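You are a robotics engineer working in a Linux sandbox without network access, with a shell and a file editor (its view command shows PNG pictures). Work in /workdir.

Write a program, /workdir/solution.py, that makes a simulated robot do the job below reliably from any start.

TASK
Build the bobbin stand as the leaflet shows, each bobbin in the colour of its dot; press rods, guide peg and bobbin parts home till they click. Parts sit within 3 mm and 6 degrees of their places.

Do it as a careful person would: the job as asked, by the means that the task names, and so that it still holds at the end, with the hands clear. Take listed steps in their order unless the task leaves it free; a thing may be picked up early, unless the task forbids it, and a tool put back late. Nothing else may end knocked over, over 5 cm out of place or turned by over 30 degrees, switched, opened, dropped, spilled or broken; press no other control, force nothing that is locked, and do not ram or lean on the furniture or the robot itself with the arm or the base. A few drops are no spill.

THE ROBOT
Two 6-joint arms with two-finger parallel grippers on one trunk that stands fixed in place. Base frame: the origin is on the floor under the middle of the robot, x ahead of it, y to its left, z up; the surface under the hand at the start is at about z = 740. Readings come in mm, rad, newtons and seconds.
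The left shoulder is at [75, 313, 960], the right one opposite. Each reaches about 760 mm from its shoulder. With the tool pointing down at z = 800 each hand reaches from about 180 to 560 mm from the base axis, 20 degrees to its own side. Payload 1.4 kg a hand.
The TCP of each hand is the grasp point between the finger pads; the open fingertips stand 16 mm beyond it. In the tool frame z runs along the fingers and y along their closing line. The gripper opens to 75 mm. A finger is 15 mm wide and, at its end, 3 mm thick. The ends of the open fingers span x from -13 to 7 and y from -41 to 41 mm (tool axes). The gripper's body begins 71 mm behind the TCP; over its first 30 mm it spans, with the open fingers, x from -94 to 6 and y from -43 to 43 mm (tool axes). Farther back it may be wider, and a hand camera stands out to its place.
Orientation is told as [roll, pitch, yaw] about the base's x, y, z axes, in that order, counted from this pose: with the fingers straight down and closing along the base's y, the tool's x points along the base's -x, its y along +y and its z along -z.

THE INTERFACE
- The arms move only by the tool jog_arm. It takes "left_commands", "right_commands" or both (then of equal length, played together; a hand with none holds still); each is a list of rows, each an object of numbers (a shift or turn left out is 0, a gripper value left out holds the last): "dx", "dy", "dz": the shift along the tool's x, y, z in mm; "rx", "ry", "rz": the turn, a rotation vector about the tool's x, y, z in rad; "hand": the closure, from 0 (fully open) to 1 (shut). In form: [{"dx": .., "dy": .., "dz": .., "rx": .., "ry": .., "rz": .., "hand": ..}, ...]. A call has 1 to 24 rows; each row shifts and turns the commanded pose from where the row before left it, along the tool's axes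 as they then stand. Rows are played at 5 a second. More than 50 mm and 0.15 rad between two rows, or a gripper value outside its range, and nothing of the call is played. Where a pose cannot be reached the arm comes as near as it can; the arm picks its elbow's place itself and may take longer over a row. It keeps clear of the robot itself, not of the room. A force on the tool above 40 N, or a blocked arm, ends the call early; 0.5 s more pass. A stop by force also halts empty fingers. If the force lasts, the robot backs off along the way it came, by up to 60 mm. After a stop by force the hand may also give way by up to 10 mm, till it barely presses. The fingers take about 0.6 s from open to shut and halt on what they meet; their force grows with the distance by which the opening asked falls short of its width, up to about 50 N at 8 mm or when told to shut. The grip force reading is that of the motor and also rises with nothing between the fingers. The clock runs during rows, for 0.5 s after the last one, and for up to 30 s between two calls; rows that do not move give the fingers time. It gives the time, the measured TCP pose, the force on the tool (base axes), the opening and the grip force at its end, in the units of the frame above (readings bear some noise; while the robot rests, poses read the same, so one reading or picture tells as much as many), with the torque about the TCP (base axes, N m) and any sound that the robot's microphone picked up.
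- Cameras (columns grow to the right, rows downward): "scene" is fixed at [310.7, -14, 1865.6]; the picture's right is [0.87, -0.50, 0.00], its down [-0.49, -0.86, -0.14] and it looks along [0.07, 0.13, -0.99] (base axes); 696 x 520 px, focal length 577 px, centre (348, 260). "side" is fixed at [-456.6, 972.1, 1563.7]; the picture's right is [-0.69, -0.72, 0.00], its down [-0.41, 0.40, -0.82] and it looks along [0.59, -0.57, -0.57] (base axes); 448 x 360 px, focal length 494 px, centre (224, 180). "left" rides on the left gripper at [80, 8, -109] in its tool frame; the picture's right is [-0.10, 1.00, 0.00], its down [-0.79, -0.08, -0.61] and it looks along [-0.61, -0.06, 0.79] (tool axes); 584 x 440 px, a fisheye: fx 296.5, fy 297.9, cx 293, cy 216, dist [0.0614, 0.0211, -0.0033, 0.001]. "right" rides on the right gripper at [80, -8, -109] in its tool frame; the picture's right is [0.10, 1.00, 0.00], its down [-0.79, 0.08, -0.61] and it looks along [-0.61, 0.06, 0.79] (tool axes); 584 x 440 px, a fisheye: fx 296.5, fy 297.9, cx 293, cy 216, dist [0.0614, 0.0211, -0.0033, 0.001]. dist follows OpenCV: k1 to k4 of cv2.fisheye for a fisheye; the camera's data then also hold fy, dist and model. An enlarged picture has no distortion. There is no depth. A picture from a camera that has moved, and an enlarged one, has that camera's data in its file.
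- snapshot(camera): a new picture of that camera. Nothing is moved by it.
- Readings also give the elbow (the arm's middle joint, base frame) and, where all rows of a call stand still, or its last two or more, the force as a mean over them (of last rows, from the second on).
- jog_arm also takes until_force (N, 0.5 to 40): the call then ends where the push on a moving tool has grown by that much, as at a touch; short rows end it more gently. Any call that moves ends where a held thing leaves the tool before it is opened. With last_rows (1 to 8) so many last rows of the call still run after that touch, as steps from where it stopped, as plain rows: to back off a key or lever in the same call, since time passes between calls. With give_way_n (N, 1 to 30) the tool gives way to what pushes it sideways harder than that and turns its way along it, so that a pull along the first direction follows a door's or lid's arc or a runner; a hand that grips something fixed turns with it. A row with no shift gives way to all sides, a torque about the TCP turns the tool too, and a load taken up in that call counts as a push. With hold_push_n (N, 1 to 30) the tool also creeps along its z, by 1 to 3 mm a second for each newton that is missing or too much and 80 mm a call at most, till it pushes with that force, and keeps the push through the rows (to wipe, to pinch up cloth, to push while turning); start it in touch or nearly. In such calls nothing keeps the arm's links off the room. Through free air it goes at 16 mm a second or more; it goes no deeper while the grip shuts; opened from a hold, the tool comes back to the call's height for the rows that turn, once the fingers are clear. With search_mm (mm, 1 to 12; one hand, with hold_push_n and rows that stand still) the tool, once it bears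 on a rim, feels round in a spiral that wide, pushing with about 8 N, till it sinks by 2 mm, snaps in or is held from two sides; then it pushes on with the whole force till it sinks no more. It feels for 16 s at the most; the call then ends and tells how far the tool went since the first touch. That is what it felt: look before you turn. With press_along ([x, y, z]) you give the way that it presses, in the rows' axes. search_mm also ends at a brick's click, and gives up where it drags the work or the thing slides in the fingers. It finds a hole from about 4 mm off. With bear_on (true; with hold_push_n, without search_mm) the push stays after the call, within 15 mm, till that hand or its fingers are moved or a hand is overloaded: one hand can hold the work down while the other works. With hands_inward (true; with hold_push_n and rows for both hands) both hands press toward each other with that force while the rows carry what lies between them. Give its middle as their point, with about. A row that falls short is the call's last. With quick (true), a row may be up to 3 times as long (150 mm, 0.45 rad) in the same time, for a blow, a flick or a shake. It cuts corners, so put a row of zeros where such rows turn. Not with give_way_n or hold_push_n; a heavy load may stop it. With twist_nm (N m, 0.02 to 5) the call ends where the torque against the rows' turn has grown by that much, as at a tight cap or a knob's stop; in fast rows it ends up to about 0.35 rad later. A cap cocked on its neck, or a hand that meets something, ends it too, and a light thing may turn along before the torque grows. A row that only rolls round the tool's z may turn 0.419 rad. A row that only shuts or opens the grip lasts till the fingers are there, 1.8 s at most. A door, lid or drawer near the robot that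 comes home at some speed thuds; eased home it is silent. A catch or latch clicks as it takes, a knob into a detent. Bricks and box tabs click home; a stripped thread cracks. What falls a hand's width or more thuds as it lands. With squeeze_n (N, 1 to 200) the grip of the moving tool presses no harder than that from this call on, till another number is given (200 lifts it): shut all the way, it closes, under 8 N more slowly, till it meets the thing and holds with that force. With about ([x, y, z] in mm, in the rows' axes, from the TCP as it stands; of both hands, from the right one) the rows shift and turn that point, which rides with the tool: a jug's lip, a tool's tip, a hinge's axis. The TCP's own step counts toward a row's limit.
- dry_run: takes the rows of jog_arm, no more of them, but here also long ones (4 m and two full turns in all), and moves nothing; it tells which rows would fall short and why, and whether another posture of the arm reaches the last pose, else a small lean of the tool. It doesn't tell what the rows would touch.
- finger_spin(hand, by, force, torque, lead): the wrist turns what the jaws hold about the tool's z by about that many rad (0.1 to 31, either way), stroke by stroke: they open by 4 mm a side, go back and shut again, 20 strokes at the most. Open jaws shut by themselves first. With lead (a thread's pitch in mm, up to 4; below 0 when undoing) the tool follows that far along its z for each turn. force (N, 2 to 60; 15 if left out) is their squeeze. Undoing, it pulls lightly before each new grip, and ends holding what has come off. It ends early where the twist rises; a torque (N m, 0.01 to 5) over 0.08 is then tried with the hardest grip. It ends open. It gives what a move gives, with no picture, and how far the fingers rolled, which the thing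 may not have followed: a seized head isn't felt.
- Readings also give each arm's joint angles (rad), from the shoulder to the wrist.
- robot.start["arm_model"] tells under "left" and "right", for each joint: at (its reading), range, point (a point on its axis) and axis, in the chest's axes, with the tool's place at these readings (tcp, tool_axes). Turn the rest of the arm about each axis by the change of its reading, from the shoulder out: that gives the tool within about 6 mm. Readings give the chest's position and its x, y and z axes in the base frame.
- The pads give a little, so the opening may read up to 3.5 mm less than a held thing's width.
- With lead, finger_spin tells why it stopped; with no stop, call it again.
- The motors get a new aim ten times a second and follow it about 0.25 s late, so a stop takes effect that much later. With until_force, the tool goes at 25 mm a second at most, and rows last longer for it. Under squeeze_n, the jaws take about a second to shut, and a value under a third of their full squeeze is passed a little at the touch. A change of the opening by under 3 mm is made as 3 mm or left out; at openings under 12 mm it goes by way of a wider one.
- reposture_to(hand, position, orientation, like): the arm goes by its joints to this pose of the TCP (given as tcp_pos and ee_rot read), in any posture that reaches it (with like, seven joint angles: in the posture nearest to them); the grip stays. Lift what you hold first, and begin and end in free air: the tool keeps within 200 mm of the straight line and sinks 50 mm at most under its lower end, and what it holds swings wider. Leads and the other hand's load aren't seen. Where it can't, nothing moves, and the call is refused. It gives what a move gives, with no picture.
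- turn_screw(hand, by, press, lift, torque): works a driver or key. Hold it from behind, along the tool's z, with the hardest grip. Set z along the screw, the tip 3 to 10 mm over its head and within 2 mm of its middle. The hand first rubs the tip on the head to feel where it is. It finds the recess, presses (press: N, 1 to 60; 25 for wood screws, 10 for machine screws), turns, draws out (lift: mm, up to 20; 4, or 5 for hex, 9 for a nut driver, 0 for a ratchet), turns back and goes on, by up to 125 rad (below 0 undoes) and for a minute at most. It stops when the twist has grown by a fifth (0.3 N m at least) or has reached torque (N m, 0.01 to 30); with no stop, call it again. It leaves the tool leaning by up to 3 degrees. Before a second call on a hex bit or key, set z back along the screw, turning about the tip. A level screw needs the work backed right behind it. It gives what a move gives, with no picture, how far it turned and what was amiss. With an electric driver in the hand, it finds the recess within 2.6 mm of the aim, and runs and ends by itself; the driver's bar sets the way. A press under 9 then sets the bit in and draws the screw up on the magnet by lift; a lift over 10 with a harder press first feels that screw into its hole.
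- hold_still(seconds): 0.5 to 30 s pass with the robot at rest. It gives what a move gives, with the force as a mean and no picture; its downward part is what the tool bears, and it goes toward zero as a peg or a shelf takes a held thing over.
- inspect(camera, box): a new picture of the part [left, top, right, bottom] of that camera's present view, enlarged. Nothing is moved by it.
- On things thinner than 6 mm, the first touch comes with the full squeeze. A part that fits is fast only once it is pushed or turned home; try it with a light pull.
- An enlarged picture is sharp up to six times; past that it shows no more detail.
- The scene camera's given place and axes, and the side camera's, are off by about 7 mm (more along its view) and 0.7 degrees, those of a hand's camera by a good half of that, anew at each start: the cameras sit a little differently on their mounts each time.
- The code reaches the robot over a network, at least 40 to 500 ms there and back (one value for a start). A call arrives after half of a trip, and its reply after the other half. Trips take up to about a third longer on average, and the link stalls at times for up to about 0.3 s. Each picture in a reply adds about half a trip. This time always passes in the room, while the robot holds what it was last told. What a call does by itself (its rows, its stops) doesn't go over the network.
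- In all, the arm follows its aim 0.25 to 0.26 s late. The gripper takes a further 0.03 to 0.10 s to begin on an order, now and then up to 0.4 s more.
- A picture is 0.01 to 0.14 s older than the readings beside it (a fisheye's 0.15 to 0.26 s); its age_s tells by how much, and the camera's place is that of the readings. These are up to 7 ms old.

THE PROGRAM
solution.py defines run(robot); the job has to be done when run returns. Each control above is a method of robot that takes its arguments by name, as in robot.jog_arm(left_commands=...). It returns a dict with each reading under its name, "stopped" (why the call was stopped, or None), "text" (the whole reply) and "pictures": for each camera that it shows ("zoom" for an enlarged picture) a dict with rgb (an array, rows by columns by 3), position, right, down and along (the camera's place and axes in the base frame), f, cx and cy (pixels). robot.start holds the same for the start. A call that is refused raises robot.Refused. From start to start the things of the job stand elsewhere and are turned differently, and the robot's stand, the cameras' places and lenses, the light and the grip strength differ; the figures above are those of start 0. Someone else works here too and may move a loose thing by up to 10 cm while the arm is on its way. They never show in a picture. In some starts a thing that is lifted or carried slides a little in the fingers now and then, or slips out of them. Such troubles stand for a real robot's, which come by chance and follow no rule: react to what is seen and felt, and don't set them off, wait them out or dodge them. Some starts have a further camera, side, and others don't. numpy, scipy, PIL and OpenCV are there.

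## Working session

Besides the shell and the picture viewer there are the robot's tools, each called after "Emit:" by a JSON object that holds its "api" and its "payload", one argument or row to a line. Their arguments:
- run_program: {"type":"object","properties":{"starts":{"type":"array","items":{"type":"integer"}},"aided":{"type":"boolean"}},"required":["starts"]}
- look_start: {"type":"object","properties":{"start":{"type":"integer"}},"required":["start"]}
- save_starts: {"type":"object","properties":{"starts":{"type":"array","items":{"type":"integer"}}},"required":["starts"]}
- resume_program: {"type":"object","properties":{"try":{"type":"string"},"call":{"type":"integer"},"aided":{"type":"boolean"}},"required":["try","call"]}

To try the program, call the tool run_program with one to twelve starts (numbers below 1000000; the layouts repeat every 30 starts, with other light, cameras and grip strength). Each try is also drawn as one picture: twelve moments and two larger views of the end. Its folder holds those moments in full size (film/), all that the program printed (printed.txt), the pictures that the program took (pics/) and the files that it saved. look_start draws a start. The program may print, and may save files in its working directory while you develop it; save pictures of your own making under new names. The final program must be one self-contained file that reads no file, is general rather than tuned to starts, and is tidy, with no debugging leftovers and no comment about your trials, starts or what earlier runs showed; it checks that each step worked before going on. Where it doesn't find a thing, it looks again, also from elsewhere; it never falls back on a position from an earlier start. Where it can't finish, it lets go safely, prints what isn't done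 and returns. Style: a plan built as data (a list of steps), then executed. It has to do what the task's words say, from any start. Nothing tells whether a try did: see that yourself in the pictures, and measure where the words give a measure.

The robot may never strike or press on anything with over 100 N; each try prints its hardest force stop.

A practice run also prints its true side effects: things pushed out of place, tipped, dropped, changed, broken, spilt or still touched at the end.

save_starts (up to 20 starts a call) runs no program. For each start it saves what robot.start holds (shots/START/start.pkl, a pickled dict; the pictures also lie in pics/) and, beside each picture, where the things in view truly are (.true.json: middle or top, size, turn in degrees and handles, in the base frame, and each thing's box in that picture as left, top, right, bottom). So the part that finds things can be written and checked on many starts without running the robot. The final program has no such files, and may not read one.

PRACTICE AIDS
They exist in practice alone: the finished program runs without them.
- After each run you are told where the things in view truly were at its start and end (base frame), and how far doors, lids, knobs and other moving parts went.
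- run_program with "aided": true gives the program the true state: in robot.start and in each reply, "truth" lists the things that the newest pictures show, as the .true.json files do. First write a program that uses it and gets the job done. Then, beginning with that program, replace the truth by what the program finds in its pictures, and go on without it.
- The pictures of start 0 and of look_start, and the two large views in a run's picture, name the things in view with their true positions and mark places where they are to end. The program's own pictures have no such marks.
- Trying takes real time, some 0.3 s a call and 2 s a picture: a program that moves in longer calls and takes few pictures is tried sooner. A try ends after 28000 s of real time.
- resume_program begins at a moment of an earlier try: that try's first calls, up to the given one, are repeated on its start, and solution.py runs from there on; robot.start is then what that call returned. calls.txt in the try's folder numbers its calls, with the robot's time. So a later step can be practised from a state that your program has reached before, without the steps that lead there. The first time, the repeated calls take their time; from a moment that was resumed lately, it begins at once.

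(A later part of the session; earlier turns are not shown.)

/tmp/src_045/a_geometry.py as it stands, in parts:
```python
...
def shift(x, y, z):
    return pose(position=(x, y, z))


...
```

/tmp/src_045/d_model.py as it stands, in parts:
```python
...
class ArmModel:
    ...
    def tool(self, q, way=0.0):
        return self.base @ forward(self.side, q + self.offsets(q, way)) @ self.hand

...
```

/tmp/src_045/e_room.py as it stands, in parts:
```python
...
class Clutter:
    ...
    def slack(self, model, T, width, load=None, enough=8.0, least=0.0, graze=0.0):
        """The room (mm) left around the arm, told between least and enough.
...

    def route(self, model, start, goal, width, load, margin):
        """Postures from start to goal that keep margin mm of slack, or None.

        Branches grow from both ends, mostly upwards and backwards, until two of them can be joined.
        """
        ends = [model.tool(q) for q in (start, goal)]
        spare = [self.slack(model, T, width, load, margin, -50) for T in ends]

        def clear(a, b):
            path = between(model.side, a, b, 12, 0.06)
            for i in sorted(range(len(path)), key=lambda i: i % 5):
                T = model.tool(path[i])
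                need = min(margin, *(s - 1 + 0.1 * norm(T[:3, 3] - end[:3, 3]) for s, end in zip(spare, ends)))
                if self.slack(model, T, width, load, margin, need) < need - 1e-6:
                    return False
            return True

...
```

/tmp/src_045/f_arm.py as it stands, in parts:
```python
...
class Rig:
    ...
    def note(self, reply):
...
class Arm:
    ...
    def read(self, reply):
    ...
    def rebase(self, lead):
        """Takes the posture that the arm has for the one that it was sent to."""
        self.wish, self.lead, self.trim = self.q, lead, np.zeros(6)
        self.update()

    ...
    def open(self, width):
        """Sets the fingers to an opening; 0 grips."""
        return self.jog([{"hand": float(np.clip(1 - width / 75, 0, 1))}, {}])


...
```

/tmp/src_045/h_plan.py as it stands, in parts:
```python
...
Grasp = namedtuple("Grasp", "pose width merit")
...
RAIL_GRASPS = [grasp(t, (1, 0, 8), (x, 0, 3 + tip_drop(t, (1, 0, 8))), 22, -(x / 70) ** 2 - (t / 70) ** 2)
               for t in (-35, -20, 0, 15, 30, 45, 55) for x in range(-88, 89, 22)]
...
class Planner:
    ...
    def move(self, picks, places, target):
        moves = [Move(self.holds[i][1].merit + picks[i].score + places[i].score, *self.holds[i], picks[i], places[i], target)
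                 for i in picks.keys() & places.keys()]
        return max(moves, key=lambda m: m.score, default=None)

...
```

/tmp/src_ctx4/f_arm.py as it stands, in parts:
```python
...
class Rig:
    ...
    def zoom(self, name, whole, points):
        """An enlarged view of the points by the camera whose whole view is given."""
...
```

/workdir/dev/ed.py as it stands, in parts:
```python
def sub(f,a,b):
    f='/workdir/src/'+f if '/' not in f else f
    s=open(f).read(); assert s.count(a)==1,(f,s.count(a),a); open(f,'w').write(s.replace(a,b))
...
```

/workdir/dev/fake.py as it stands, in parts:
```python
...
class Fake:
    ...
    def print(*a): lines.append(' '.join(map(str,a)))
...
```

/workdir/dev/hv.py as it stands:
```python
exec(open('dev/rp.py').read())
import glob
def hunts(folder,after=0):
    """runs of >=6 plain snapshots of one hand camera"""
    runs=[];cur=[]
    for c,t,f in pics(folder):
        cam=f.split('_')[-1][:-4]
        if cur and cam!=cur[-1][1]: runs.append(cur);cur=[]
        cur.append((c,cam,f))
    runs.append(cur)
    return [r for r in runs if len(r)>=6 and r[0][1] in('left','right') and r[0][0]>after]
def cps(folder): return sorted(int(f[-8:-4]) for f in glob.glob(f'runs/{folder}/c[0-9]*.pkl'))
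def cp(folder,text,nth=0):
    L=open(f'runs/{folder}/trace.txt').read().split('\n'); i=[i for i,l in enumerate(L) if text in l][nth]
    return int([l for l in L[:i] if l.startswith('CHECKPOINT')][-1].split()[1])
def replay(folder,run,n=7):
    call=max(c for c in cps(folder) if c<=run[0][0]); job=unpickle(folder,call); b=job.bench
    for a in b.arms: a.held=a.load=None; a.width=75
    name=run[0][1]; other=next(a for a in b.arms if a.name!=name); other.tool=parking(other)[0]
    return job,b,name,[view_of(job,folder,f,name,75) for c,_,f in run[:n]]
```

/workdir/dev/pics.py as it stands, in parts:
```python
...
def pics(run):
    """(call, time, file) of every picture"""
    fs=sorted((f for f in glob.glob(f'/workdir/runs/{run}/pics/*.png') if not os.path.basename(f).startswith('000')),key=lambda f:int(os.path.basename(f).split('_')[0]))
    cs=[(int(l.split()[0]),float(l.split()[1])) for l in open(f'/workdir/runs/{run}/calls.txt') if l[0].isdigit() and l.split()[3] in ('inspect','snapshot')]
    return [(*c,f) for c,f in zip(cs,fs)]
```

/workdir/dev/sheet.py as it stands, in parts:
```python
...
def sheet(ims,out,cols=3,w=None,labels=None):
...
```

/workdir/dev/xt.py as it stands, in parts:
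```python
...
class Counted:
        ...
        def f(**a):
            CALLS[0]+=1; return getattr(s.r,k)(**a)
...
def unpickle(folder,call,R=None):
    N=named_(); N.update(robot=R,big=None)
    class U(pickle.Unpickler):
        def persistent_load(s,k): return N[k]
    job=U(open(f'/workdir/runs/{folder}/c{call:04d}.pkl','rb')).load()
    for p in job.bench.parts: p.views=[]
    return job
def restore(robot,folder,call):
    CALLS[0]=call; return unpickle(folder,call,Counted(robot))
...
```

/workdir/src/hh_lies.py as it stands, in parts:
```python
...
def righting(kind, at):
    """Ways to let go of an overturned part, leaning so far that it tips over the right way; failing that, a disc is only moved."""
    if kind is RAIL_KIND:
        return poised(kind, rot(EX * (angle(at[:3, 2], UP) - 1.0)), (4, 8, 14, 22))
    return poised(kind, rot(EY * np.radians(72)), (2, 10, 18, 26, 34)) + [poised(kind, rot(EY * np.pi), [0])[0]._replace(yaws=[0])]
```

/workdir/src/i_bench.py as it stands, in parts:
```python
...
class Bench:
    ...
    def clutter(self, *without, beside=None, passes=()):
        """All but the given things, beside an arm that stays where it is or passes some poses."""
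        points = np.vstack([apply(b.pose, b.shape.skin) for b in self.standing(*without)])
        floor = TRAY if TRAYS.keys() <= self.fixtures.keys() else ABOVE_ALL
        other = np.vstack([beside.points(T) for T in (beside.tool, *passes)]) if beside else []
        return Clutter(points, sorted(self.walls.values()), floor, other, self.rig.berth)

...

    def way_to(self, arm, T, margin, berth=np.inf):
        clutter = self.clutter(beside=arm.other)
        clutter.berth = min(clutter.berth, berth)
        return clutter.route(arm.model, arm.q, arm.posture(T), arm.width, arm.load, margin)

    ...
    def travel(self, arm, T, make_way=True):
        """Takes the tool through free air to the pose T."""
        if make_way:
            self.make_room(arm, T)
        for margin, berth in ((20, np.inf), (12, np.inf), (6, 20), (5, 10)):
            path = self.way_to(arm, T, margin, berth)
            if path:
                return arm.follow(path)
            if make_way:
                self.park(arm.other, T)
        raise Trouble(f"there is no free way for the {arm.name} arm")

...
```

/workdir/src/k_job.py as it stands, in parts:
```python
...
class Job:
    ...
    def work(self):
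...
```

```bash
cd /workdir && cat src/h_plan.py
```

```text
# ------------------------------------------------------- grasps and stances

ROD_TOP, DISC_MIDDLE = 130.0, 14.0
BACK_OFF, HOVER = 50.0, 30.0
Grasp = namedtuple("Grasp", "pose width merit")
Stance = namedtuple("Stance", "score tool opening")
Move = namedtuple("Move", "score arm grasp pick place target")
# A pose of a part, how far it has to go straight up from there, and the force (N) that presses it if this is its seat.
Spot = namedtuple("Spot", "pose rise force", defaults=(0,))


class Kind:
    """A sort of part: its shape, how it may be held, and the turns that leave it unchanged.

    lift is how far it has to rise straight up from where it lies, and play is how freely it may roll, pitch and yaw there.
    A part that has righting grasps cannot be taken by the others once it is overturned.
    """

    def __init__(self, name, shape, grasps, righting=(), spins=36, two_ended=False, lift=16, axis=UP, play=(1, 1, 1)):
        self.name, self.shape, self.righting, self.lift, self.axis, self.play = name, shape, righting, lift, axis, play
        self.height = shape.corners[:, 2].max()
        self.middle = UP * self.height / 2
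        self.grasps = [g for g in grasps if PALM.gap(apply(g.pose, shape.skin), 9) > 5]
        turns = [flat(0, 0, 0, a) for a in np.arange(spins) * 2 * np.pi / spins]
        self.flip = pose(rot(EX * np.pi), 2 * self.middle)
        self.turns = np.array(turns + [self.flip @ T for T in turns if two_ended])

    def probe(self, at, mm, turn):
        """A body to be aligned with a part that lies within about mm and turn degrees of the pose at."""
        return Body(self.shape, at, spread(mm, np.multiply(turn, self.play), rot(UP * heading(at[:3, 0]))), self.middle)


def hinged(height, turn):
    """A turn of a part about a point of its axis."""
    return shift(0, 0, height) @ pose(rot(np.asarray(turn, float))) @ shift(0, 0, -height)


def grasp(tilt, contact, at, width, merit):
    """The upright part's point at is held at the pads' point contact, the tool leaning by tilt degrees."""
    upright = pose(tool_pose((0, 0, 0), 0, np.radians(tilt))[:3, :3].T, contact)
    return Grasp(upright @ shift(*-np.asarray(at, float)), width, merit)


def end_grasps(length, contact, merit):
    """Grasps of a lying part between its two ends."""
    return [Grasp(pose(rot(EX * a), contact) @ shift(0, 0, -length / 2), length, merit) for a in (np.pi / 2, -np.pi / 2)]


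def tip_drop(tilt, contact):
    """How far the fingertips reach below the contact point of a tool that leans by tilt degrees."""
    down = np.sin(np.radians(tilt)) * EX + np.cos(np.radians(tilt)) * UP
    return ((FINGER.corners - contact) @ down).max()


def boss_grasps(width):
    """Grasps of the boss on top of a disc, with the fingertips just above the disc."""
    contacts = [(tilt, np.array([3.5 if tilt > 25 else 1.0, 0, 13])) for tilt in (-35, -25, -15, 0, 15, 25, 35, 42, 49, 55, 62)]
    return [grasp(tilt, c, UP * (19 + tip_drop(tilt, c)), width, -(tilt / 70) ** 2) for tilt, c in contacts]


TILTS = (-60, -50, -40, -25, -10, 10, 25, 35, 45, 55, 62, 70)
CROSSWISE = (-120, -105, -90, -75, 80, 90, 105, 120, 130, 140)
ROD_GRASPS = [grasp(t, (0, 0, 4), UP * h, 8, -h / 150 - ((t - 35) / 60) ** 2) for t in TILTS for h in (60, 80, 105, 130)]
ROD_GRASPS += [grasp(t, (x, 0, 13.5), UP * h, 8, -2) for h in (74, 110)
               for t, x in ((62, -3), (70, -3), (90, 1), (-75, 5), (-60, 5), (-50, 5))]
CORE_GRASPS = [grasp(t, (0, 0, 6), UP * h, 33, -((t - 20) / 90) ** 2 - h / 100) for t in TILTS for h in (35, 48)]
CORE_GRASPS += [grasp(t, (0, 0, z), UP * h, 33, -1 - (z + h) / 50) for t in (-75, 80, 90) for z in (6, 11) for h in (35, 56)]
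CORE_GRASPS += [grasp(t, (0, 0, 8), UP * h, 33, -2.5) for t in (-150, -125, -100, 110, 135, 160) for h in (22, 35)]
CORE_GRASPS += end_grasps(70, (0, 0, 4), -3)
PEG_GRASPS = [grasp(t, c, UP * (h + tip_drop(t, c)), 18, merit) for t in TILTS for h, merit in ((16, 0), (44, -1))
              for c in [np.array([-4.0, 0, 8] if t > 0 else [1.0, 0, 11])]]
PEG_GRASPS += [grasp(t, (1 + 2 * (t > 110), 0, z), UP * h, 18, merit - (z - 11) / 4)
               for t in CROSSWISE for z in (11, 13.5) for h, merit in ((21, 0), (54, -1))]
PEG_GRASPS += end_grasps(61, (1, 0, 10), -1.5) + end_grasps(61, (3, 0, 12), -2)
RIM_GRASPS = [grasp(t, (1, 0, 9), UP * DISC_MIDDLE, 60, 0) for t in range(90, 271, 9)]
RAIL_GRASPS = [grasp(t, (1, 0, 8), (x, 0, 3 + tip_drop(t, (1, 0, 8))), 22, -(x / 70) ** 2 - (t / 70) ** 2)
               for t in (-35, -20, 0, 15, 30, 45, 55) for x in range(-88, 89, 22)]
ROLLS = [hinged(10, EX * roll) for roll in degrees(0, 360, 90)]
ROLLED_GRASPS = [Grasp(g.pose @ roll, width, g.merit) for g in RAIL_GRASPS if g.merit > -0.6
                 for roll, width in zip(ROLLS[1:], (20, 22, 20))]

PEG_KIND = Kind("guide peg", PEG, PEG_GRASPS)
ROD_KIND = Kind("rod", ROD, ROD_GRASPS, two_ended=True, lift=66)
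WHORL_KIND = Kind("whorl", WHORL, boss_grasps(15.6), RIM_GRASPS)
CORE_KIND = Kind("core", CORE, CORE_GRASPS)
END_KIND = Kind("end", END, boss_grasps(24.4), RIM_GRASPS, lift=22)
RAIL_KIND = Kind("rail", RAIL, RAIL_GRASPS, ROLLED_GRASPS, spins=2, axis=EX, play=(0.05, 0.4, 0.6))


class Planner:
    """Finds how a part gets from where it lies to its seat, by way of a resting place if need be."""

    def __init__(self, bench, clutter, kind, holds):
        self.bench, self.clutter, self.kind, self.holds = bench, clutter, kind, holds

    def stance(self, arm, hold, spot):
        """The best way for an arm to hold a part at a spot, or None."""
        tools = spot.pose @ self.kind.turns @ inv(hold.pose)
        leans = np.abs(tools[:, 2, 1])
        gaps = (tools[:, 2, :3] @ fingers(FINGER.corners, hold.width).T).min(1) + tools[:, 2, 3] - self.clutter.floor
        possible = (leans < (0.9 if self.kind is RAIL_KIND else 0.6)) & (gaps > 0)
        if not possible.any():
            return None
        tools, leans, gaps = tools[possible], leans[possible], gaps[possible]
        lifts = np.linspace(0, spot.rise, int(spot.rise / 25) + 2)
        paths = np.stack([shift(0, 0, up) @ tools for up in lifts] + [tools @ shift(0, 0, -BACK_OFF * k) for k in (0.5, 1)], 1)
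        postures = arm.model.rough(paths)
        room = leeway(postures).min(1)
        wring = np.nan_to_num((postures[:, 0, 4] - np.pi / 2) ** 2 + 0.3 * postures[:, 0, 5] ** 2)
        hopes = 6 * np.minimum(room - 0.35, 0) - 0.3 * wring - 8 * leans ** 2
        for flop in self.bench.flops:
            hopes -= 1.5 * np.exp(-(((tools - flop) / (0.5, 0.5, 0.5, 40)) ** 2).sum((1, 2)))
        best = None
        for i in sorted(np.flatnonzero(room > 0.06), key=lambda i: -hopes[i]):
            for spare, cost in ((24, 0), (14, 0.3), (8, 0.8)):
                if best and hopes[i] - cost <= best.score:
                    break
                opening = min(hold.width + spare, 75)
                slack = 6.0 * (gaps[i] - leans[i] * (opening - hold.width) / 2 > -1)
                for k, T in enumerate(paths[i]):
                    if slack > 0:
                        slack = self.clutter.slack(arm.model, T, hold.width if 0 < k < len(lifts) else opening, enough=slack, graze=9)
                score = hopes[i] - cost - 1.5 * (1 - slack / 6) ** 2
                if slack > 0 and spot.force:
                    score -= ramp(self.bench.room_to_press(arm, tools[i], hold.pose[:3, 3], 0.85 * spot.force), 3, -15) * 2
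                    score -= ramp(arm.model.give(postures[i, 0], hold.pose[:3, 3], 0.7 * spot.force), 210, 290) * 1.5
                if slack > 0 and (not best or score > best.score):
                    best = Stance(score, tools[i], opening)
        return best

    def stances(self, spot, among=None):
        """The stance for each of the holds that has one at a spot."""
        lowest = apply(spot.pose, self.kind.shape.corners)[:, 2].min()
        self.clutter.floor = min(self.bench.support(apply(spot.pose, self.kind.middle)[:2]), TRAY, lowest)
        found = {i: self.stance(*self.holds[i], spot) for i in (range(len(self.holds)) if among is None else among)}
        return {i: s for i, s in found.items() if s}

    def ease(self, stances):
        return max((s.score + self.holds[i][1].merit for i, s in stances.items()), default=-np.inf)

    def move(self, picks, places, target):
        moves = [Move(self.holds[i][1].merit + picks[i].score + places[i].score, *self.holds[i], picks[i], places[i], target)
                 for i in picks.keys() & places.keys()]
        return max(moves, key=lambda m: m.score, default=None)

    def direct(self, picks, target):
        return self.move(picks, self.stances(target, picks), target)

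    def to_rest(self, picks, rests):
        """The best move to one of the first resting places that can be reached, or None; upright and low is best."""
        moves = filter(None, (self.direct(picks, rest) for rest in rests))
        return max(itertools.islice(moves, 16), default=None,
                   key=lambda m: m.score + 5 * m.target.pose[2, 2] - m.target.pose[2, 3] / 12)

    def by_rest(self, picks, seat, rests):
        """The move to the best resting place, scored with the move from there to the seat, or None."""
        places, best = self.stances(seat), None
        if not (picks and places):
            return None
        ideal = self.ease(picks) + self.ease(places)
        for count, rest in enumerate(rests):
            if best and best.score > ideal - 0.5 - count / 10:
                break
            first = self.direct(picks, rest)
            second = first and self.direct(places, rest)
            if second and (not best or first.score + second.score > best.score):
                best = first._replace(score=first.score + second.score)
        return best

    def first_move(self, picks, seat, rests):
        """The first move on the best way to the seat, or None."""
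        move = self.direct(picks, seat)
        if move and move.score > -4.5:
            return move
        detour = self.by_rest(picks, seat, rests)
        return detour if not move or detour and detour.score - 1 > move.score else move


def viewpoints(arm, target, distances, elevations, count=4000):
    """Tool poses within easy reach whose camera looks past the fingers at the target."""
    low, high = np.transpose([distances, np.radians(elevations), (-np.pi, np.pi), (0.08, 0.36), (-0.35, 0.35)])
    distance, elevation, azimuth, above, aside = np.random.default_rng(0).uniform(low, high, (count, 5)).T
    sight = np.c_[np.cos(elevation) * np.cos(azimuth), np.cos(elevation) * np.sin(azimuth), -np.sin(elevation)]
    angles = np.c_[azimuth + aside, elevation + above - np.pi / 2]
    tools = np.tile(np.eye(4), (count, 1, 1))
    tools[:, :3, :3] = Rotation.from_euler("ZY", angles).as_matrix() @ FINGERS_DOWN
    tools[:, :3, 3] = target - sight * distance[:, None] - tools[:, :3, :3] @ arm.model.mount[:3, 3]
    return tools[leeway(arm.model.rough(tools)) > 0.2]


def parking(arm):
    """Tool poses on an arm's own side, the handiest first."""
    spots = itertools.product((310, 230), (310, 390, 470), (1010, 1100, 1190), (0, 0.6, 1.2), (0.45, 1.0))
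    tools = np.array([tool_pose((x, y * arm.side, z), yaw * arm.side, tilt) for x, y, z, yaw, tilt in spots])
    postures = arm.model.rough(tools)
    order = np.argsort(norm(postures - postures[0], axis=1))
    return tools[order][leeway(postures[order]) > 0.15]


def in_sight(arm, T, points, bodies=()):
    """Which of the points the hand's camera sees with the tool at T."""
    camera = T @ arm.model.mount
    seen = arm.lens.shows(arm.lens.project(points, camera), 15)
    for body in (Body(gripper_shape(round(arm.width)), T), *bodies):
        if seen.any():
            seen &= ~body.hides(camera[:3, 3], points, 1.0)
    return seen
```

```bash
cd /workdir && python - <<'E'
exec(open('dev/ed.py').read())
sub('src/h_plan.py','''ROLLED_GRASPS = [Grasp(g.pose @ roll, width, g.merit) for g in RAIL_GRASPS if g.merit > -0.6
''','''ROLLED_GRASPS = [Grasp(g.pose @ shift(0, 0, -8) @ roll, width, g.merit) for g in RAIL_GRASPS if g.merit > -0.6
''')
sub('src/hh_lies.py','- 1.0)), (4, 8, 14, 22))','- 1.05)), (2, 5, 9, 16))')
E
cat dev/x15.py; cat dev/t75.py | head -30; grep -n -A3 "^DROP rail" runs/045_start136/trace.txt | head; grep CHECKPOINT runs/045_start136/trace.txt | tail -32 | tr '\n' ' '
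```

```text
def run(robot):
    job=restore(robot,'040_start31',675); rig=job.bench.rig; rig.note(robot.start)
    for a in rig.arms: a.rebase(np.zeros(6))
    persist(job.recover)
    n=len(job.todo); adv=job.advance
    def advance():
        if len(job.todo)<n or rig.time>2100: raise SystemExit
        adv()
    job.advance=advance
    globals()['checkpoint']=lambda j: None
    try: job.work()
    except SystemExit: pass
exec(open('dev/rp.py').read())
def last(folder,text):
    L=open(f'runs/{folder}/trace.txt').read().split('\n'); i=next(i for i,l in enumerate(L) if l.startswith('===') and text in l)
    return int([l for l in L[:i] if l.startswith('CHECKPOINT')][-1].split()[1])
def tell(tag,job):
    t0=time.process_time()
    try:
        st,part,m=job.choose(); T,P=m.pick.tool,m.place.tool
        print(tag,str(part),m.arm.name,round(m.score,1),'pick tilt',round(np.degrees(np.arccos(-T[2,2]))),'open',m.pick.opening,'| place tilt',round(np.degrees(np.arccos(-P[2,2]))),'lean',round(np.degrees(np.arcsin(P[2,1]))),'open',m.place.opening,'at',apply(m.target.pose,part.kind.middle).round(),'up',m.target.pose[2,2].round(2),'seat' if m.target.force else 'rest',round(time.process_time()-t0),flush=True)
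    except Trouble as e: print(tag,e,round(time.process_time()-t0),flush=True)
rng=np.random.default_rng(1)
for folder in ('042_start64','042_start78','042_start75','040_start30'):
    for what in sys.argv[1:]:
        key={'side':'rail','down':'rail','head':'peg','rim':' end'}[what]
        job=unpickle(folder,last(folder,key)); b=job.bench; b.hunt=lambda *a: None
        part=next(p for p in b.loose() if p.kind is job.todo[0].kind)
        if what=='rim': b.parts=[p for p in b.parts if p is part or p.kind is not END_KIND]
        for _ in range(2):
            if what in('side','down'): part.pose=next(b.rests(part,lies=LIES[RAIL_KIND])).pose if _ else part.pose; part.pose=flat(*part.middle[:2],b.support(part.middle[:2]),heading(part.pose[:3,0]))@shift(0,0,what=='side')@ROLLS[1 if what=='side' else 2]
            else:
                xy=list(itertools.islice(b.rests(part,lies=LIES[END_KIND]),6))[rng.integers(6)].pose[:2,3]
                part.pose=flat(*xy,b.support(xy),rng.uniform(0,6))@(part.kind.flip if what=='head' else ON_RIM.pose)
            tell(f'{folder[-2:]} {what} {part.middle.round()}',job)
1318:DROP rail [ 448.58 -115.2   842.8 ] [ 0.03 -0.06  1.  ]
1319-TROUBLE dev drop of the rail
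1320-plank 0.94 62
1321-  followed [-1.  5. -0.  2.  3. -5.]
CHECKPOINT 959 cpu 205 CHECKPOINT 996 cpu 219 CHECKPOINT 1054 cpu 231 CHECKPOINT 1073 cpu 233 CHECKPOINT 1136 cpu 244 CHECKPOINT 1154 cpu 246 CHECKPOINT 1201 cpu 278 CHECKPOINT 1207 cpu 278 CHECKPOINT 1247 cpu 312 CHECKPOINT 1252 cpu 312 CHECKPOINT 1292 cpu 345 CHECKPOINT 1297 cpu 346 CHECKPOINT 1342 cpu 379 CHECKPOINT 1347 cpu 379 CHECKPOINT 1389 cpu 411 CHECKPOINT 1394 cpu 411 CHECKPOINT 1433 cpu 442 CHECKPOINT 1438 cpu 442 CHECKPOINT 1480 cpu 473 CHECKPOINT 1485 cpu 473 CHECKPOINT 1526 cpu 502 CHECKPOINT 1531 cpu 502 CHECKPOINT 1571 cpu 534 CHECKPOINT 1576 cpu 534 CHECKPOINT 1617 cpu 567 CHECKPOINT 1622 cpu 567 CHECKPOINT 1664 cpu 599 CHECKPOINT 1669 cpu 599 CHECKPOINT 1710 cpu 630 CHECKPOINT 1715 cpu 631 CHECKPOINT 1754 cpu 664 CHECKPOINT 1759 cpu 664 
```

```bash
cd /workdir && awk '/^DROP teal end/{f=1} f' runs/045_start122/trace.txt | head -24 | cut -c1-200; grep -n -B12 "^DROP teal end" runs/045_start122/trace.txt | cut -c1-160 | head -14; grep -c "" runs/045_start122/calls.txt; tail -22 runs/045_start122/calls.txt | cut -c1-140
```

```text
DROP teal end [445.28 134.74 911.48] [-0.01 -0.    1.  ]
!! 1501.7 thud None
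TROUBLE dev drop of the teal end
  followed [-2. 11. -6.  4.  1. -7.]
plank 0.99 147
  plank moved by 2.55
  followed [ 1. -0. -1. -1.  5. -1.]
  followed [ -1.   1. -10.   9.  -6.  -0.]
  followed [ -0.  -6.  17. -16.  -1.   4.]
  followed [ -0.   1. -16.  14.   3.   2.]
  followed [ 1.  6. -6.  2.  4.  2.]
  followed [ 4. -6.  8. -6. -3. -3.]
  followed [-3. -1.  4. -1. -1.  1.]
tray 1.18 0.97 392.0 436.0 90.0
  guess purple end 1.07 0.84 [407.44 337.74 760.6 ] 
  guess teal end 0.99 0.6 [445.41 129.79 798.49] 
  guess teal end 1.0 0.26 [419.07  98.03 863.45] spare
  guess teal end 1.0 0.25 [417.2   95.61 871.05] spare
  guess teal end 0.68 0.31 [453.06 105.44 802.35] spare
  guess teal end 0.68 0.29 [456.76 102.62 799.37] spare
  guess teal end 0.68 0.29 [456.72 110.68 797.57] spare
  guess teal end 0.68 0.28 [460.92 108.22 799.17] spare
  guess teal end 0.68 0.27 [460.76 108.64 803.81] spare
  guess teal end 0.68 0.27 [450.67 108.08 800.17] spare
1236-settle [-1.09 -0.08 -1.68 -0.02 -0.48  0.09] 2.0
1237-sharpen teal end 0.77 0.78 1067 [-0.41 -0.06 -0.44 -0.06  0.18 -0.  ]
1238-   pic 128
1239-settle [ 0.55  0.72 -0.4   0.07  0.09 -0.15] 0.99
1240-settle [-0.71  1.63 -0.16  0.14 -0.1  -0.15] 1.79
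1241-settle [-0.54  1.62 -0.22  0.02 -0.1  -0.18] 1.72
1242-settle [-0.54  0.14 -0.13 -0.19  0.03  0.21] 0.58
1243-grip 22.7 [-0.47 -0.3   0.43]
1244-feel 0.74 427 [-1.57  0.03  0.22 -0.06 -0.28  0.01]
1245-   pic 129
1246-CHECKPOINT 992 cpu 243
1247-  followed [ 1.  5. -3.  4. -7. -1.]
1248:DROP teal end [445.28 134.74 911.48] [-0.01 -0.    1.  ]
1051
1030 1574.4 s jog_arm
1031 1575.2 s jog_arm
1032 1575.9 s jog_arm
1033 1576.8 s jog_arm
1034 1578.5 s jog_arm
1035 1580.0 s jog_arm
1036 1580.1 s inspect
1037 1580.4 s snapshot
1038 1581.9 s inspect
1039 1610.2 s snapshot
1040 1637.0 s snapshot
1041 1664.6 s snapshot
1042 1694.7 s snapshot
1043 1724.8 s snapshot
1044 1754.9 s snapshot
1045 1785.1 s snapshot
1046 1815.2 s snapshot
1047 1845.3 s snapshot
1048 1875.4 s snapshot
1049 1905.5 s snapshot
1050 1935.6 s snapshot
1051 1966.8 s jog_arm
```

```bash
cd /workdir && cat src/f_arm.py
```

```text
# ---------------------------------------------------------------------- arms

UNFIXED = np.eye(4)


class Trouble(Exception):
    """A step did not work out; it may be tried again."""


class Rig:
    """The robot with both arms, whose state follows every reply. The arms keep berth mm more from each other than from things."""

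    def __init__(self, robot):
        self.robot, self.clicks, self.berth = robot, 0, 25.0
        self.arms = [Arm(self, name) for name in SIDES]
        self.note(robot.start)

    def note(self, reply):
        for arm in self.arms:
            arm.read(reply)
        self.clicks += any(word in str(reply.get("heard")) for word in ("snap", "click"))
        self.time = reply["time"]
        self.reply = reply  #dev
        if reply.get("heard") or reply.get("stopped"): trace("!!", reply["time"], reply.get("heard"), reply["stopped"])  #dev
        return reply

    def call(self, tool, **arguments):
        try:
            return self.note(getattr(self.robot, tool)(**arguments))
        except self.robot.Refused as refusal:
            raise Trouble(f"{tool} was refused: {refusal}")

    def lens(self, name):
        view = View(self.robot.start["pictures"][name])
        view.mat = mat_tone(view)
        return view

    def look(self, name, lens, points=None):
        """A new view through the named camera's lens, enlarged on the points if there are any."""
        if points is None:
            picture = self.robot.snapshot(camera=name)["pictures"][name]
        else:
            pixels = lens.project(points)
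            half = np.minimum(max(np.ptp(pixels, axis=0).max() / 2 + 12, 50), lens.size / 2)
            middle = np.clip((pixels.min(0) + pixels.max(0)) / 2, half, lens.size - half)
            box = [int(v) for v in (*(middle - half), *(middle + half))]
            picture = self.robot.inspect(camera=name, box=box)["pictures"]["zoom"]
        return View(picture, lens.camera, [arm.body() for arm in self.arms], lens.mat)


class Arm:
    """An arm and its camera. tool is the tool's true pose, with what the last look found amiss (fix) put right.

    The robot aims at the posture wish + lead, where lead makes up for the joints' friction.
    """

    def __init__(self, rig, name):
        self.rig, self.name, self.side = rig, name, SIDES[name]
        self.q, self.way, self.fix = None, 0.0, UNFIXED
        self.held = self.load = None
        self.lens = rig.lens(name)
        self.model = ArmModel(self.side, inv(self.told(rig.robot.start)) @ self.lens.camera)

    def told(self, reply):
        turn = Rotation.from_euler("xyz", reply[f"{self.name}_ee_rot"]).as_matrix()
        return pose(turn @ FINGERS_DOWN, reply[f"{self.name}_tcp_pos"])

    def read(self, reply):
        q = joints(self.side, self.told(reply))
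        if np.isnan(q).any():
            q = np.delete(reply[f"{self.name}_joint angles"], 2)
        before, self.q, self.width = self.q, q, reply[f"{self.name}_grip_width"]
        self.force = np.array(reply.get(f"{self.name}_mean force", reply[f"{self.name}_ft_force"]))  #dev
        if before is None:
            self.rebase(np.zeros(6))
        else:
            self.way = np.clip(self.way + (q[0] - before[0]) / 0.0015, -1, 1)
            self.update()

    def update(self, fix=None):
        self.fix = self.fix if fix is None else fix
        flex = self.model.sag * STIFFNESS * (self.wish + self.lead - self.q)
        self.tool = self.fix @ self.model.tool(self.q - flex, self.way)

    @property
    def other(self):
        return self.rig.arms[self is self.rig.arms[0]]

    def body(self):
        return Body(gripper_shape(round(self.width)), self.tool)

    def bulk(self):
        """The arm's links and what the hand holds, as bodies."""
        links = [Body(Shape().hull((axis[:, None] + BALL).reshape(-1, 3)), np.eye(4)) for axis in self.model.links(self.q)]
        return links + ([Body(self.load.shape, self.tool @ self.load.pose)] if self.load else [])

    def points(self, T):
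        """Points all over the arm and its load with the tool at T, for the other arm to keep away from."""
        hand = [PALM.skin[::6], fingers(FINGER.skin[::3], self.width)]
        if self.load:
            hand.append(apply(self.load.pose, self.load.shape.skin[::6]))
        links = np.vstack(self.model.links(np.nan_to_num(self.model.rough(T))))
        return np.r_[apply(T, np.vstack(hand)), (links[:, None] + BALL).reshape(-1, 3)]

    def look(self, points=None):
        self.lens.camera = self.tool @ self.model.mount
        return self.rig.look(self.name, self.lens, points)

    def rebase(self, lead):
        """Takes the posture that the arm has for the one that it was sent to."""
        self.wish, self.lead, self.trim = self.q, lead, np.zeros(6)
        self.update()

    def jog(self, rows, **options):
        reply = self.rig.call("jog_arm", **{f"{self.name}_commands": rows}, **options)
        if reply["stopped"]:
            self.rebase(np.zeros(6))
        return reply

    def play(self, postures, rest=0, **options):
        """Moves through postures and rests for some rows. A row that falls short leaves the aim somewhere along it."""
        postures = np.array([*postures, *[postures[-1]] * rest]) + self.trim
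        for first in range(0, len(postures), 24):
            wishes, leads = [self.wish, *postures[first:first + 24]], [self.lead]
            for change in np.diff(wishes, axis=0):
                leads.append(np.clip(leads[-1] + 1.5 * change, -FRICTION, FRICTION))
            aims = [forward(self.side, q) for q in np.add(wishes, leads)]
            steps = [untwist(inv(A) @ B).round(6).tolist() for A, B in zip(aims, aims[1:])]
            reply = self.jog([dict(zip(("dx", "dy", "dz", "rx", "ry", "rz"), step)) for step in steps], **options)
            if reply["stopped"]:
                break
            shortfall = "".join(str(reply[key]) for key in reply if "reach" in key)
            row = int(re.findall(r"\d+", shortfall + " 1")[0])
            self.wish, self.lead = (np.mean(wishes[row - 1:row + 1], 0), leads[row]) if shortfall else (wishes[-1], leads[-1])
            self.update()
            if shortfall:
                trace("SHORT", shortfall, self.tool[:3, 3], self.other.tool[:3, 3], self.q)  #dev
                self.rig.berth = min(self.rig.berth + 15 * ("other arm" in shortfall), 80)
                raise Trouble(f"the {self.name} arm fell short")
        return reply

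    def posture(self, T):
        q = self.model.readings(inv(self.fix) @ T, self.way)
        if leeway(q) < -0.15:
            raise Trouble(f"the {self.name} arm cannot reach there")
        return q

    def follow(self, path, speed=40):
        """Goes through free air along a list of postures, starting and ending gently."""
        fine = np.vstack([between(self.side, a, b, speed / 4, speed / 1400) for a, b in zip(path, path[1:])])
        marks, last, self.fix = [0], len(fine) - 1, UNFIXED
        while marks[-1] < last:
            marks.append(marks[-1] + int(np.clip(min(marks[-1] + 2, (last - marks[-1]) / 2), 1, 4)))
        self.rebase(self.lead)
        check(self.play(fine[marks], rest=1))
        trace("  followed", (1000 * (self.wish - self.q)).round())  #dev
        self.rebase(self.lead)

    def straight(self, *tools, step=15, rest=0, **options):
        """Moves the tool along straight lines through the given poses."""
        postures = []
        for A, B in zip((self.fix @ self.model.tool(self.wish - self.trim, self.way), *tools), tools):
            change = untwist(inv(A) @ B)
            count = int(max(norm(change[:3]) / step, norm(change[3:]) / 0.08)) + 1
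            postures += [self.posture(blend(A, B, (i + 1) / count)) for i in range(count)]
        return self.play(postures, rest, **options)

    def settle(self, T, mm, points=np.zeros((1, 3)), tries=6):
        """Goes to the pose T and corrects the aim until points that ride with the tool are in place.

        Corrections that did not help, as when the tool touches something, are taken back.
        """
        trials = []
        for _ in range(tries):
            check(self.straight(T))
            miss = inv(self.tool) @ T
            off = norm(apply(miss, points) - points, axis=1).max()
            trace("settle", deg(untwist(miss)), off)  #dev
            if off < mm and norm(untwist(miss)[3:]) < 0.015 * mm:
                return
            trials.append((off, self.trim))
            self.trim = np.clip(self.trim + 0.4 * (self.posture(T) - self.q), -0.02, 0.02)
        if off > 0.8 * trials[0][0]:
            self.trim = trials[0][1]
        if off > mm + 3:
            raise Trouble(f"something is in the way of the {self.name} hand")

    def push(self, T, point, *forces):
        """Holds the pose T while a point of the tool exerts one force after another."""
        q, aims = self.posture(T), [self.wish - self.trim]
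        for force in np.array(forces) @ T[:3, :3] @ forward(self.side, q)[:3, :3].T:
            aims += [*between(self.side, aims[-1], self.model.strained(q, point, force), 8, 0.04)]
            aims.append(aims[-1])
        return self.play(aims[1:], rest=1)

    def open(self, width):
        """Sets the fingers to an opening; 0 grips."""
        return self.jog([{"hand": float(np.clip(1 - width / 75, 0, 1))}, {}])


def check(reply):
    if reply["stopped"]:
        raise Trouble(f"a move was stopped: {reply['stopped']}")
```

```bash
cd /workdir && awk '/^DROP teal end/{f=1} f' runs/045_start122/trace.txt | grep -v spare | sed -n 16,40p | cut -c1-220; python - <<'E'
exec(open('dev/hv.py').read())
P=[f for c,t,f in pics('045_start122') if 1020<c<1040]; print([f.split('/')[-1] for f in P])
sheet([cv2.imread(f) for f in P[-6:]],'/tmp/s.png',3)
E
```

```text
  guess teal end 0.99 0.6 [445.41 129.79 798.49] 
   pic 130
  followed [ 0.  2. -2.  1.  4.  1.]
  followed [-2. -7.  1.  1. -6. -4.]
examine teal end [0.62 0.12 0.16 0.13 0.08 0.16 0.09 0.76 0.15 0.2  0.12 0.09 0.16 0.12] [   1.01    0.36   26.96 -179.9     0.     -0.47] [-0.43 -0.69 -0.58]
   pic 131
=== teal end left -1.64 8 -45 rest 1554.1
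  followed [ 3.  6. -1.  1.  4.  2.]
round 0.71 21 [-0.33 -0.8  -0.41]
sharpen teal end 0.74 0.72 80 [ 1.7   0.43  0.37  0.63  0.08 -0.  ]
   pic 132
settle [ 2.1   0.45  0.66  0.17  0.27 -0.04] 2.25
settle [1.84 0.11 0.29 0.33 0.28 0.09] 1.87
sharpen teal end 0.84 0.68 146 [-0.66 -0.6  -1.97 -2.1  -1.95 -0.01]
   pic 133
settle [-1.52 -0.68  0.03  0.3  -0.05 -0.06] 1.66
settle [-1.07  1.44  0.68 -0.01 -0.05 -0.17] 1.92
settle [-0.6   0.42 -0.03  0.01 -0.04 -0.37] 0.73
settle [-0.22 -0.17  0.12 -0.08 -0.05 -0.37] 0.3
grip 57.6 [-0.12 -0.19  1.02]
feel 0.17 373 [-0.83  0.12  1.14  0.1   1.46 -0.37]
feel 0.2 373 [-1.65 -0.04  2.09  0.13  1.55 -0.22]
   pic 134
grope [ 2.  1.  0.  0.  0. -1.] [-9.32  0.1  14.52 -0.1   9.35 -0.08]
feel 0.08 415 [-9.99 -0.18 14.48  0.04  7.01  0.35]
['1070_zoom.png', '1074_left.png', '1075_zoom.png', '1078_zoom.png', '1085_zoom.png', '1086_left.png', '1087_zoom.png', '1088_scene.png']
```

View /tmp/s.png

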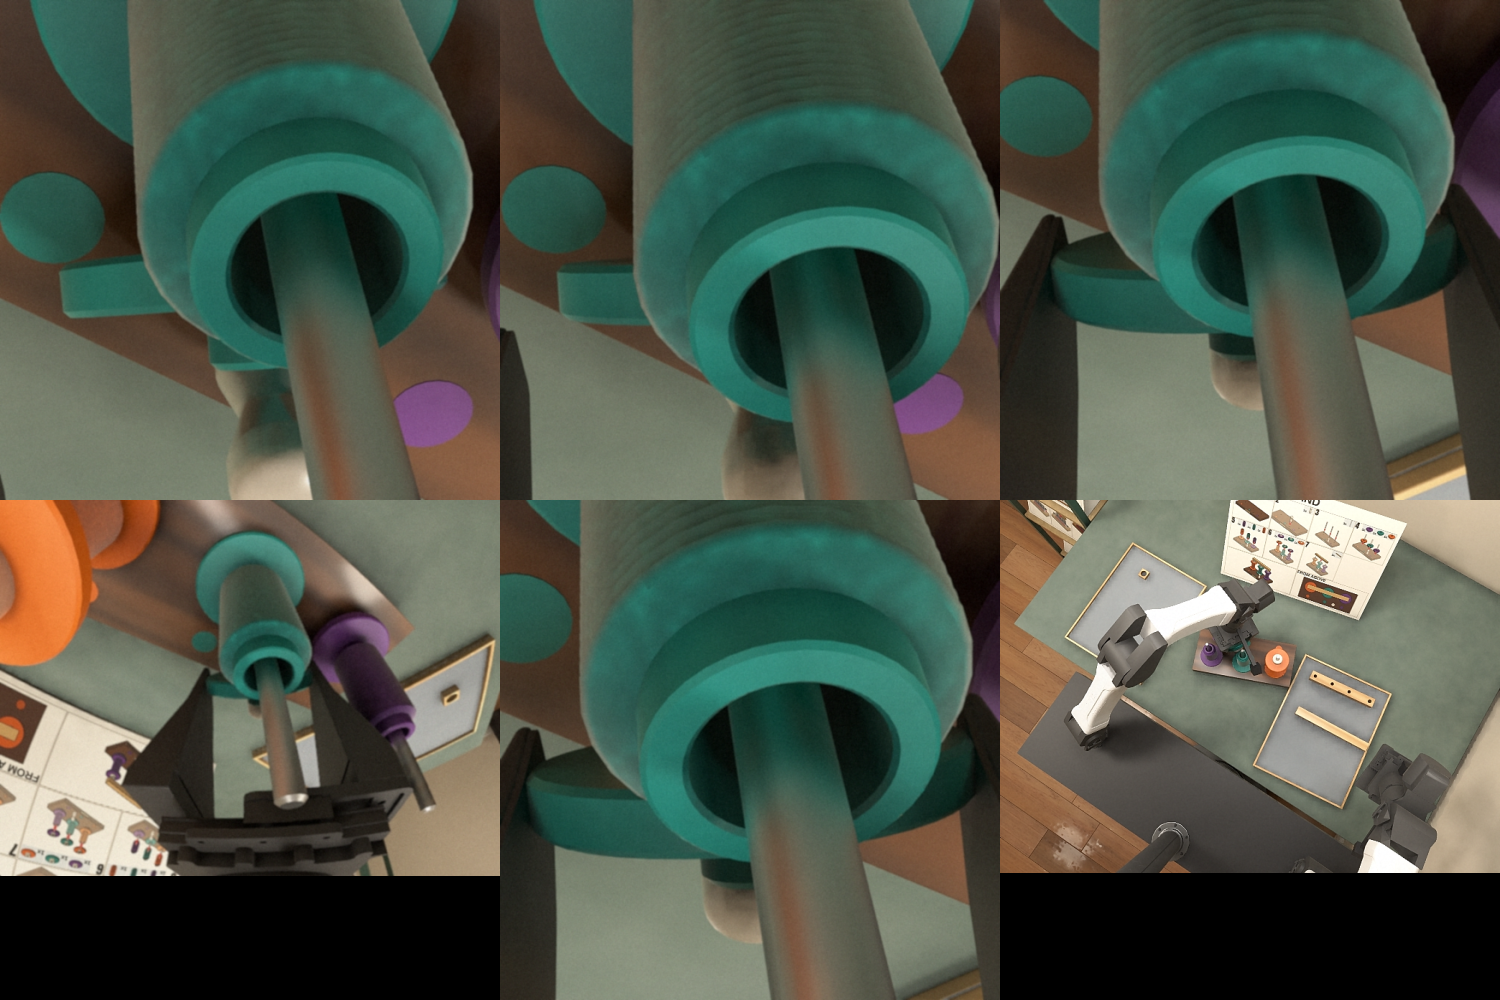

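```bash
cd /workdir && cat > dev/t86.py <<'E'
exec(open('dev/hv.py').read())
job=unpickle('045_start122',cps('045_start122')[-1]); print(cps('045_start122')[-3:]); b=job.bench; step,part,move=job.errand; arm=move.arm
c=b.clutter(beside=arm.other)
print(arm.tool.round(2), arm.width)
for name,f in (('up',lambda d: shift(0,0,d)@arm.tool),('back',lambda d: arm.tool@shift(0,0,-d))):
    print(name,[(round(c.slack(arm.model,f(d),arm.width,arm.load,20,-50),1),round(c.slack(arm.model,f(d),arm.width,None,20,-50),1)) for d in range(0,130,12)])
T=shift(0,0,22)@move.place.tool
for m,berth in ((20,np.inf),(12,np.inf),(6,20),(5,10),(2,10)):
    t0=time.process_time(); p=b.way_to(arm,T,m,berth); print(m,p and len(p),round(time.process_time()-t0))
print(c.slack(arm.model,T,arm.width,arm.load,20,-50))
E
python dev/t86.py
```

```text
[975, 992, 1038]
[[ -0.49  -0.87   0.   443.7 ]
 [ -0.86   0.49   0.17 129.08]
 [ -0.15   0.08  -0.99 825.56]
 [  0.     0.     0.     1.  ]] 57.6
up [(np.float64(4.2), np.float64(13.4)), (np.float64(0.7), np.float64(16.3)), (np.float64(3.5), np.float64(17.8)), (np.float64(7.2), np.float64(18.8)), (np.float64(13.2), np.float64(19.8)), (np.float64(17.1), 20.0), (np.float64(18.1), 20.0), (np.float64(18.1), 20.0), (20.0, 20.0), (20.0, 20.0), (20.0, 20.0)]
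back [(np.float64(4.2), np.float64(13.4)), (np.float64(2.3), np.float64(14.7)), (np.float64(2.4), np.float64(14.7)), (np.float64(2.8), np.float64(16.8)), (np.float64(7.3), np.float64(16.7)), (np.float64(9.7), np.float64(16.8)), (np.float64(8.2), np.float64(19.0)), (np.float64(6.7), np.float64(19.6)), (np.float64(11.4), np.float64(19.4)), (np.float64(16.9), np.float64(19.4)), (20.0, 20.0)]
20 None 2
12 None 4
6 None 10
5 None 10
2 4 1
20.0
```

```bash
cd /workdir && python - <<'E'
exec(open('dev/ed.py').read())
sub('src/e_room.py','''    def route(self, model, start, goal, width, load, margin):
        """Postures from start to goal that keep margin mm of slack, or None.

''','''    def route(self, model, start, goal, width, load, margin, pinch):
        """Postures from start to goal that keep margin mm of slack, or None; near its ends, a way may be pinch mm tighter than there.

''')
sub('src/e_room.py','s - 1 + 0.1 * norm','s - pinch + 0.1 * norm')
sub('src/i_bench.py','''    def way_to(self, arm, T, margin, berth=np.inf):''','''    def way_to(self, arm, T, margin, berth=np.inf, pinch=1):''')
sub('src/i_bench.py','arm.width, arm.load, margin)','arm.width, arm.load, margin, pinch)')
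sub('src/i_bench.py','''        for margin, berth in ((20, np.inf), (12, np.inf), (6, 20), (5, 10)):
            path = self.way_to(arm, T, margin, berth)''','''        for leave in ((20,), (12,), (6, 20), (5, 10), (5, 10, 6)):
            path = self.way_to(arm, T, *leave)''')
sub('src/i_bench.py','for leave in','for clearances in'); sub('src/i_bench.py','T, *leave)','T, *clearances)')
E
sed -i 's/for m,berth in .*/for m,berth in ((5,10),):/; s/m,berth); print/m,berth,6); print/' dev/t86.py; python dev/t86.py | tail -2
cat > dev/x18.py <<'E'
def run(robot):
    folder,call=('045_start136',1207) if robot.start['time']>1900 else ('045_start122',1038)
    job=restore(robot,folder,call); rig=job.bench.rig; rig.note(robot.start)
    for a in rig.arms: a.rebase(np.zeros(6))
    n=len(job.todo); adv=job.advance; t0=rig.time
    def advance():
        if len(job.todo)<n or rig.time>t0+700: raise SystemExit
        adv()
    job.advance=advance
    globals()['checkpoint']=lambda j: None
    try: job.work()
    except SystemExit: pass
E
./build.py dev/xt.py dev/x18.py; sed -n 1207p runs/045_start136/calls.txt; python - <<'E'
exec(open('/workdir/dev/hv.py').read())
for f,c in (('045_start136',1207),('045_start122',1038)):
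    j=unpickle(f,c); print(j.errand is None, j.bench.rig.time)
E
```

```text
5 4 1
20.0
2513 lines
1207 1999.1 s jog_arm
True 1999.1
False 1580.0
```

Emit:
{"api": "resume_program", "payload": {
  "try": "045_start136",
  "call": 1207
}}

```text
start 136: the program ran to its end; ended at 2790 s after 367 calls; force stops 0; side effects: none; picture: runs/046_start136/film.png
truly, at the start (base frame, mm): bobbin stand plank middle [430.0, 83.0, 755.0], turned -17.0 degrees; orange bobbin whorl middle [278.0, 522.0, 760.0], turned 159.0 degrees; teal bobbin whorl middle [525.0, 336.0, 760.0], turned 171.0 degrees; purple bobbin whorl middle [414.0, 519.0, 760.0], turned 147.0 degrees; beech top rail middle [427.0, -212.0, 756.0], turned -90.0 degrees; white guide peg middle [553.0, -309.0, 758.0], turned -161.0 degrees; steel bobbin rod middle [521.0, -131.0, 820.0], turned -90.0 degrees; orange bobbin core middle [284.0, -262.0, 763.0], turned -11.0 degrees; orange bobbin end middle [309.0, 421.0, 761.0], turned -75.0 degrees; steel bobbin rod middle [522.0, -181.0, 820.0], turned -90.0 degrees; teal bobbin core middle [476.0, -220.0, 762.0], turned -46.0 degrees; teal bobbin end middle [544.0, 500.0, 761.0], turned 94.0 degrees; steel bobbin rod middle [522.0, -231.0, 820.0], turned -90.0 degrees; purple bobbin core middle [381.0, -219.0, 763.0], turned 155.0 degrees; purple bobbin end middle [387.0, 359.0, 761.0], turned 69.0 degrees; bobbin core tray middle [402.0, -212.0, 755.0], turned -90.0 degrees
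truly, at the end (base frame, mm): bobbin stand plank middle [429.0, 82.0, 755.0], turned -17.0 degrees; orange bobbin whorl middle [350.0, 123.0, 784.0], turned -3.0 degrees; teal bobbin whorl middle [434.0, 98.0, 784.0], turned -9.0 degrees; purple bobbin whorl middle [518.0, 72.0, 784.0], turned 152.0 degrees; beech top rail middle [321.0, 11.0, 750.0], turned 161.0 degrees; white guide peg middle [460.0, 31.0, 787.0], turned -147.0 degrees; steel bobbin rod middle [434.0, 98.0, 826.0], turned -47.0 degrees; orange bobbin core middle [350.0, 123.0, 823.0], turned -57.0 degrees; orange bobbin end middle [350.0, 123.0, 863.0], turned -145.0 degrees; steel bobbin rod middle [349.0, 123.0, 826.0], turned -37.0 degrees; teal bobbin core middle [434.0, 98.0, 823.0], turned -62.0 degrees; teal bobbin end middle [434.0, 98.0, 863.0], turned 21.0 degrees; steel bobbin rod middle [518.0, 72.0, 826.0], turned -67.0 degrees; purple bobbin core middle [518.0, 72.0, 823.0], turned -18.0 degrees; purple bobbin end middle [518.0, 72.0, 863.0], turned 66.0 degrees; bobbin core tray middle [402.0, -212.0, 755.0], turned -90.0 degrees
```

```bash
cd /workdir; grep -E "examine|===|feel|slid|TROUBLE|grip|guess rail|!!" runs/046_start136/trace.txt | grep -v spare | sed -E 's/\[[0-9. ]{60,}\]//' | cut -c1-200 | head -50
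```

```text
  guess rail 0.95 0.98 [387.94  -8.68 750.  ] 
examine rail  [ 0.1  -1.03 -0.05  0.16  0.15 -0.06] [-0. -0. -1.]
=== rail left -6.78 15 15 rest 2063.4
grip 21.0 [-0.22  0.05 -0.13]
feel 0.99 263 [ 0.88  0.18 -0.89 -0.07  0.31  0.24]
  guess rail 0.96 0.97 [ 339.87 -246.71  755.85] 
examine rail  [-0.68  0.76 -0.95 -0.36 -0.16  0.23] [-0.   -0.01 -1.  ]
=== rail right -6.73 0 0 rest 2177.6
grip 21.3 [0.19 0.37 0.53]
feel 1.0 182 [-0.17 -0.22 -0.27  0.01 -0.17 -0.01]
  guess rail 0.96 0.91 [305.75   8.5  749.54] 
examine rail  [ 0.96  0.48 -0.68 -0.01  0.36 -0.07] [-0. -0. -1.]
=== rail right -6.79 0 0 rest 2272.7
grip 21.3 [-0.15 -0.28  0.35]
feel 0.98 181 [ 0.05 -0.31 -0.15 -0.27  0.06 -0.08]
  guess rail 0.96 0.96 [309.91  10.54 749.66] 
examine rail  [-0.6  -0.85 -0.88 -0.24  0.37  0.18] [-0.  0. -1.]
=== rail right -6.78 0 0 rest 2365.1
grip 21.0 [ 0.06 -0.23  0.81]
feel 1.0 180 [ 0.89 -0.33 -0.11 -0.42  0.1  -0.52]
  guess rail 0.95 0.95 [308.3   10.21 749.5 ] 
examine rail  [ 1.13  0.13 -0.71 -0.03  0.34  0.04] [-0. -0. -1.]
=== rail right -6.79 0 0 rest 2459.2
grip 21.3 [-0.23 -0.15 -0.07]
feel 0.99 181 [-0.46 -0.29 -0.62 -0.37 -0.04 -0.08]
  guess rail 0.95 0.92 [305.78   3.12 749.32] 
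examine rail  [-0.34 -0.77 -0.89 -0.21  0.4   0.22] [-0.  0. -1.]
=== rail right -6.78 0 0 rest 2557.2
grip 21.3 [0.74 0.23 0.06]
feel 0.99 178 [-0.75 -0.29 -0.26 -0.37  0.09 -0.28]
  guess rail 0.96 0.91 [305.58   4.05 749.47] 
examine rail  [ 0.75  0.08 -1.07 -0.01  0.3   0.01] [-0. -0. -1.]
=== rail right -6.79 0 0 rest 2653.1
grip 21.3 [0.58 0.12 0.34]
feel 0.97 181 [-0.21 -0.32 -0.52 -0.48  0.03 -0.19]
  guess rail 0.95 0.92 [305.94   7.58 749.59] 
examine rail  [ 0.17  0.29 -0.75  0.03  0.33 -0.  ] [-0. -0. -1.]
=== rail right -6.79 0 0 rest 2751.1
grip 21.3 [0.75 0.13 0.45]
feel 0.97 181 [ 0.69 -0.29 -0.41 -0.28 -0.03 -0.05]
```

```bash
cd /workdir && grep -n -E "RAIL" src/b_shapes.py; grep -n -A8 "^def rail_shape" src/b_shapes.py; python - <<'E'
exec(open('dev/hv.py').read())
fs=sorted(glob.glob('runs/046_start136/pics/*zoom.png'),key=lambda f:int(f.split('/')[-1].split('_')[0])); print(len(fs))
sheet([cv2.imread(f) for f in fs[-8:]],'/tmp/s.png',4)
E
```

```text
180:RAIL = rail_shape()
127:def rail_shape():
128-    """The edges of its ends and holes count threefold, since they alone tell where it is and which way up."""
129-    shape = Shape().box((-105, -11, 0), (105, 11, 20))
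130-    shape.lines += 2 * [(a, b) for a, b in shape.lines if a[0] == b[0]]
131-    for hole in 3 * ROD_HOLES:
132-        shape.circles((4.8, 0), at=(hole[0], 0))
133-    return shape
134-
135-
48
```

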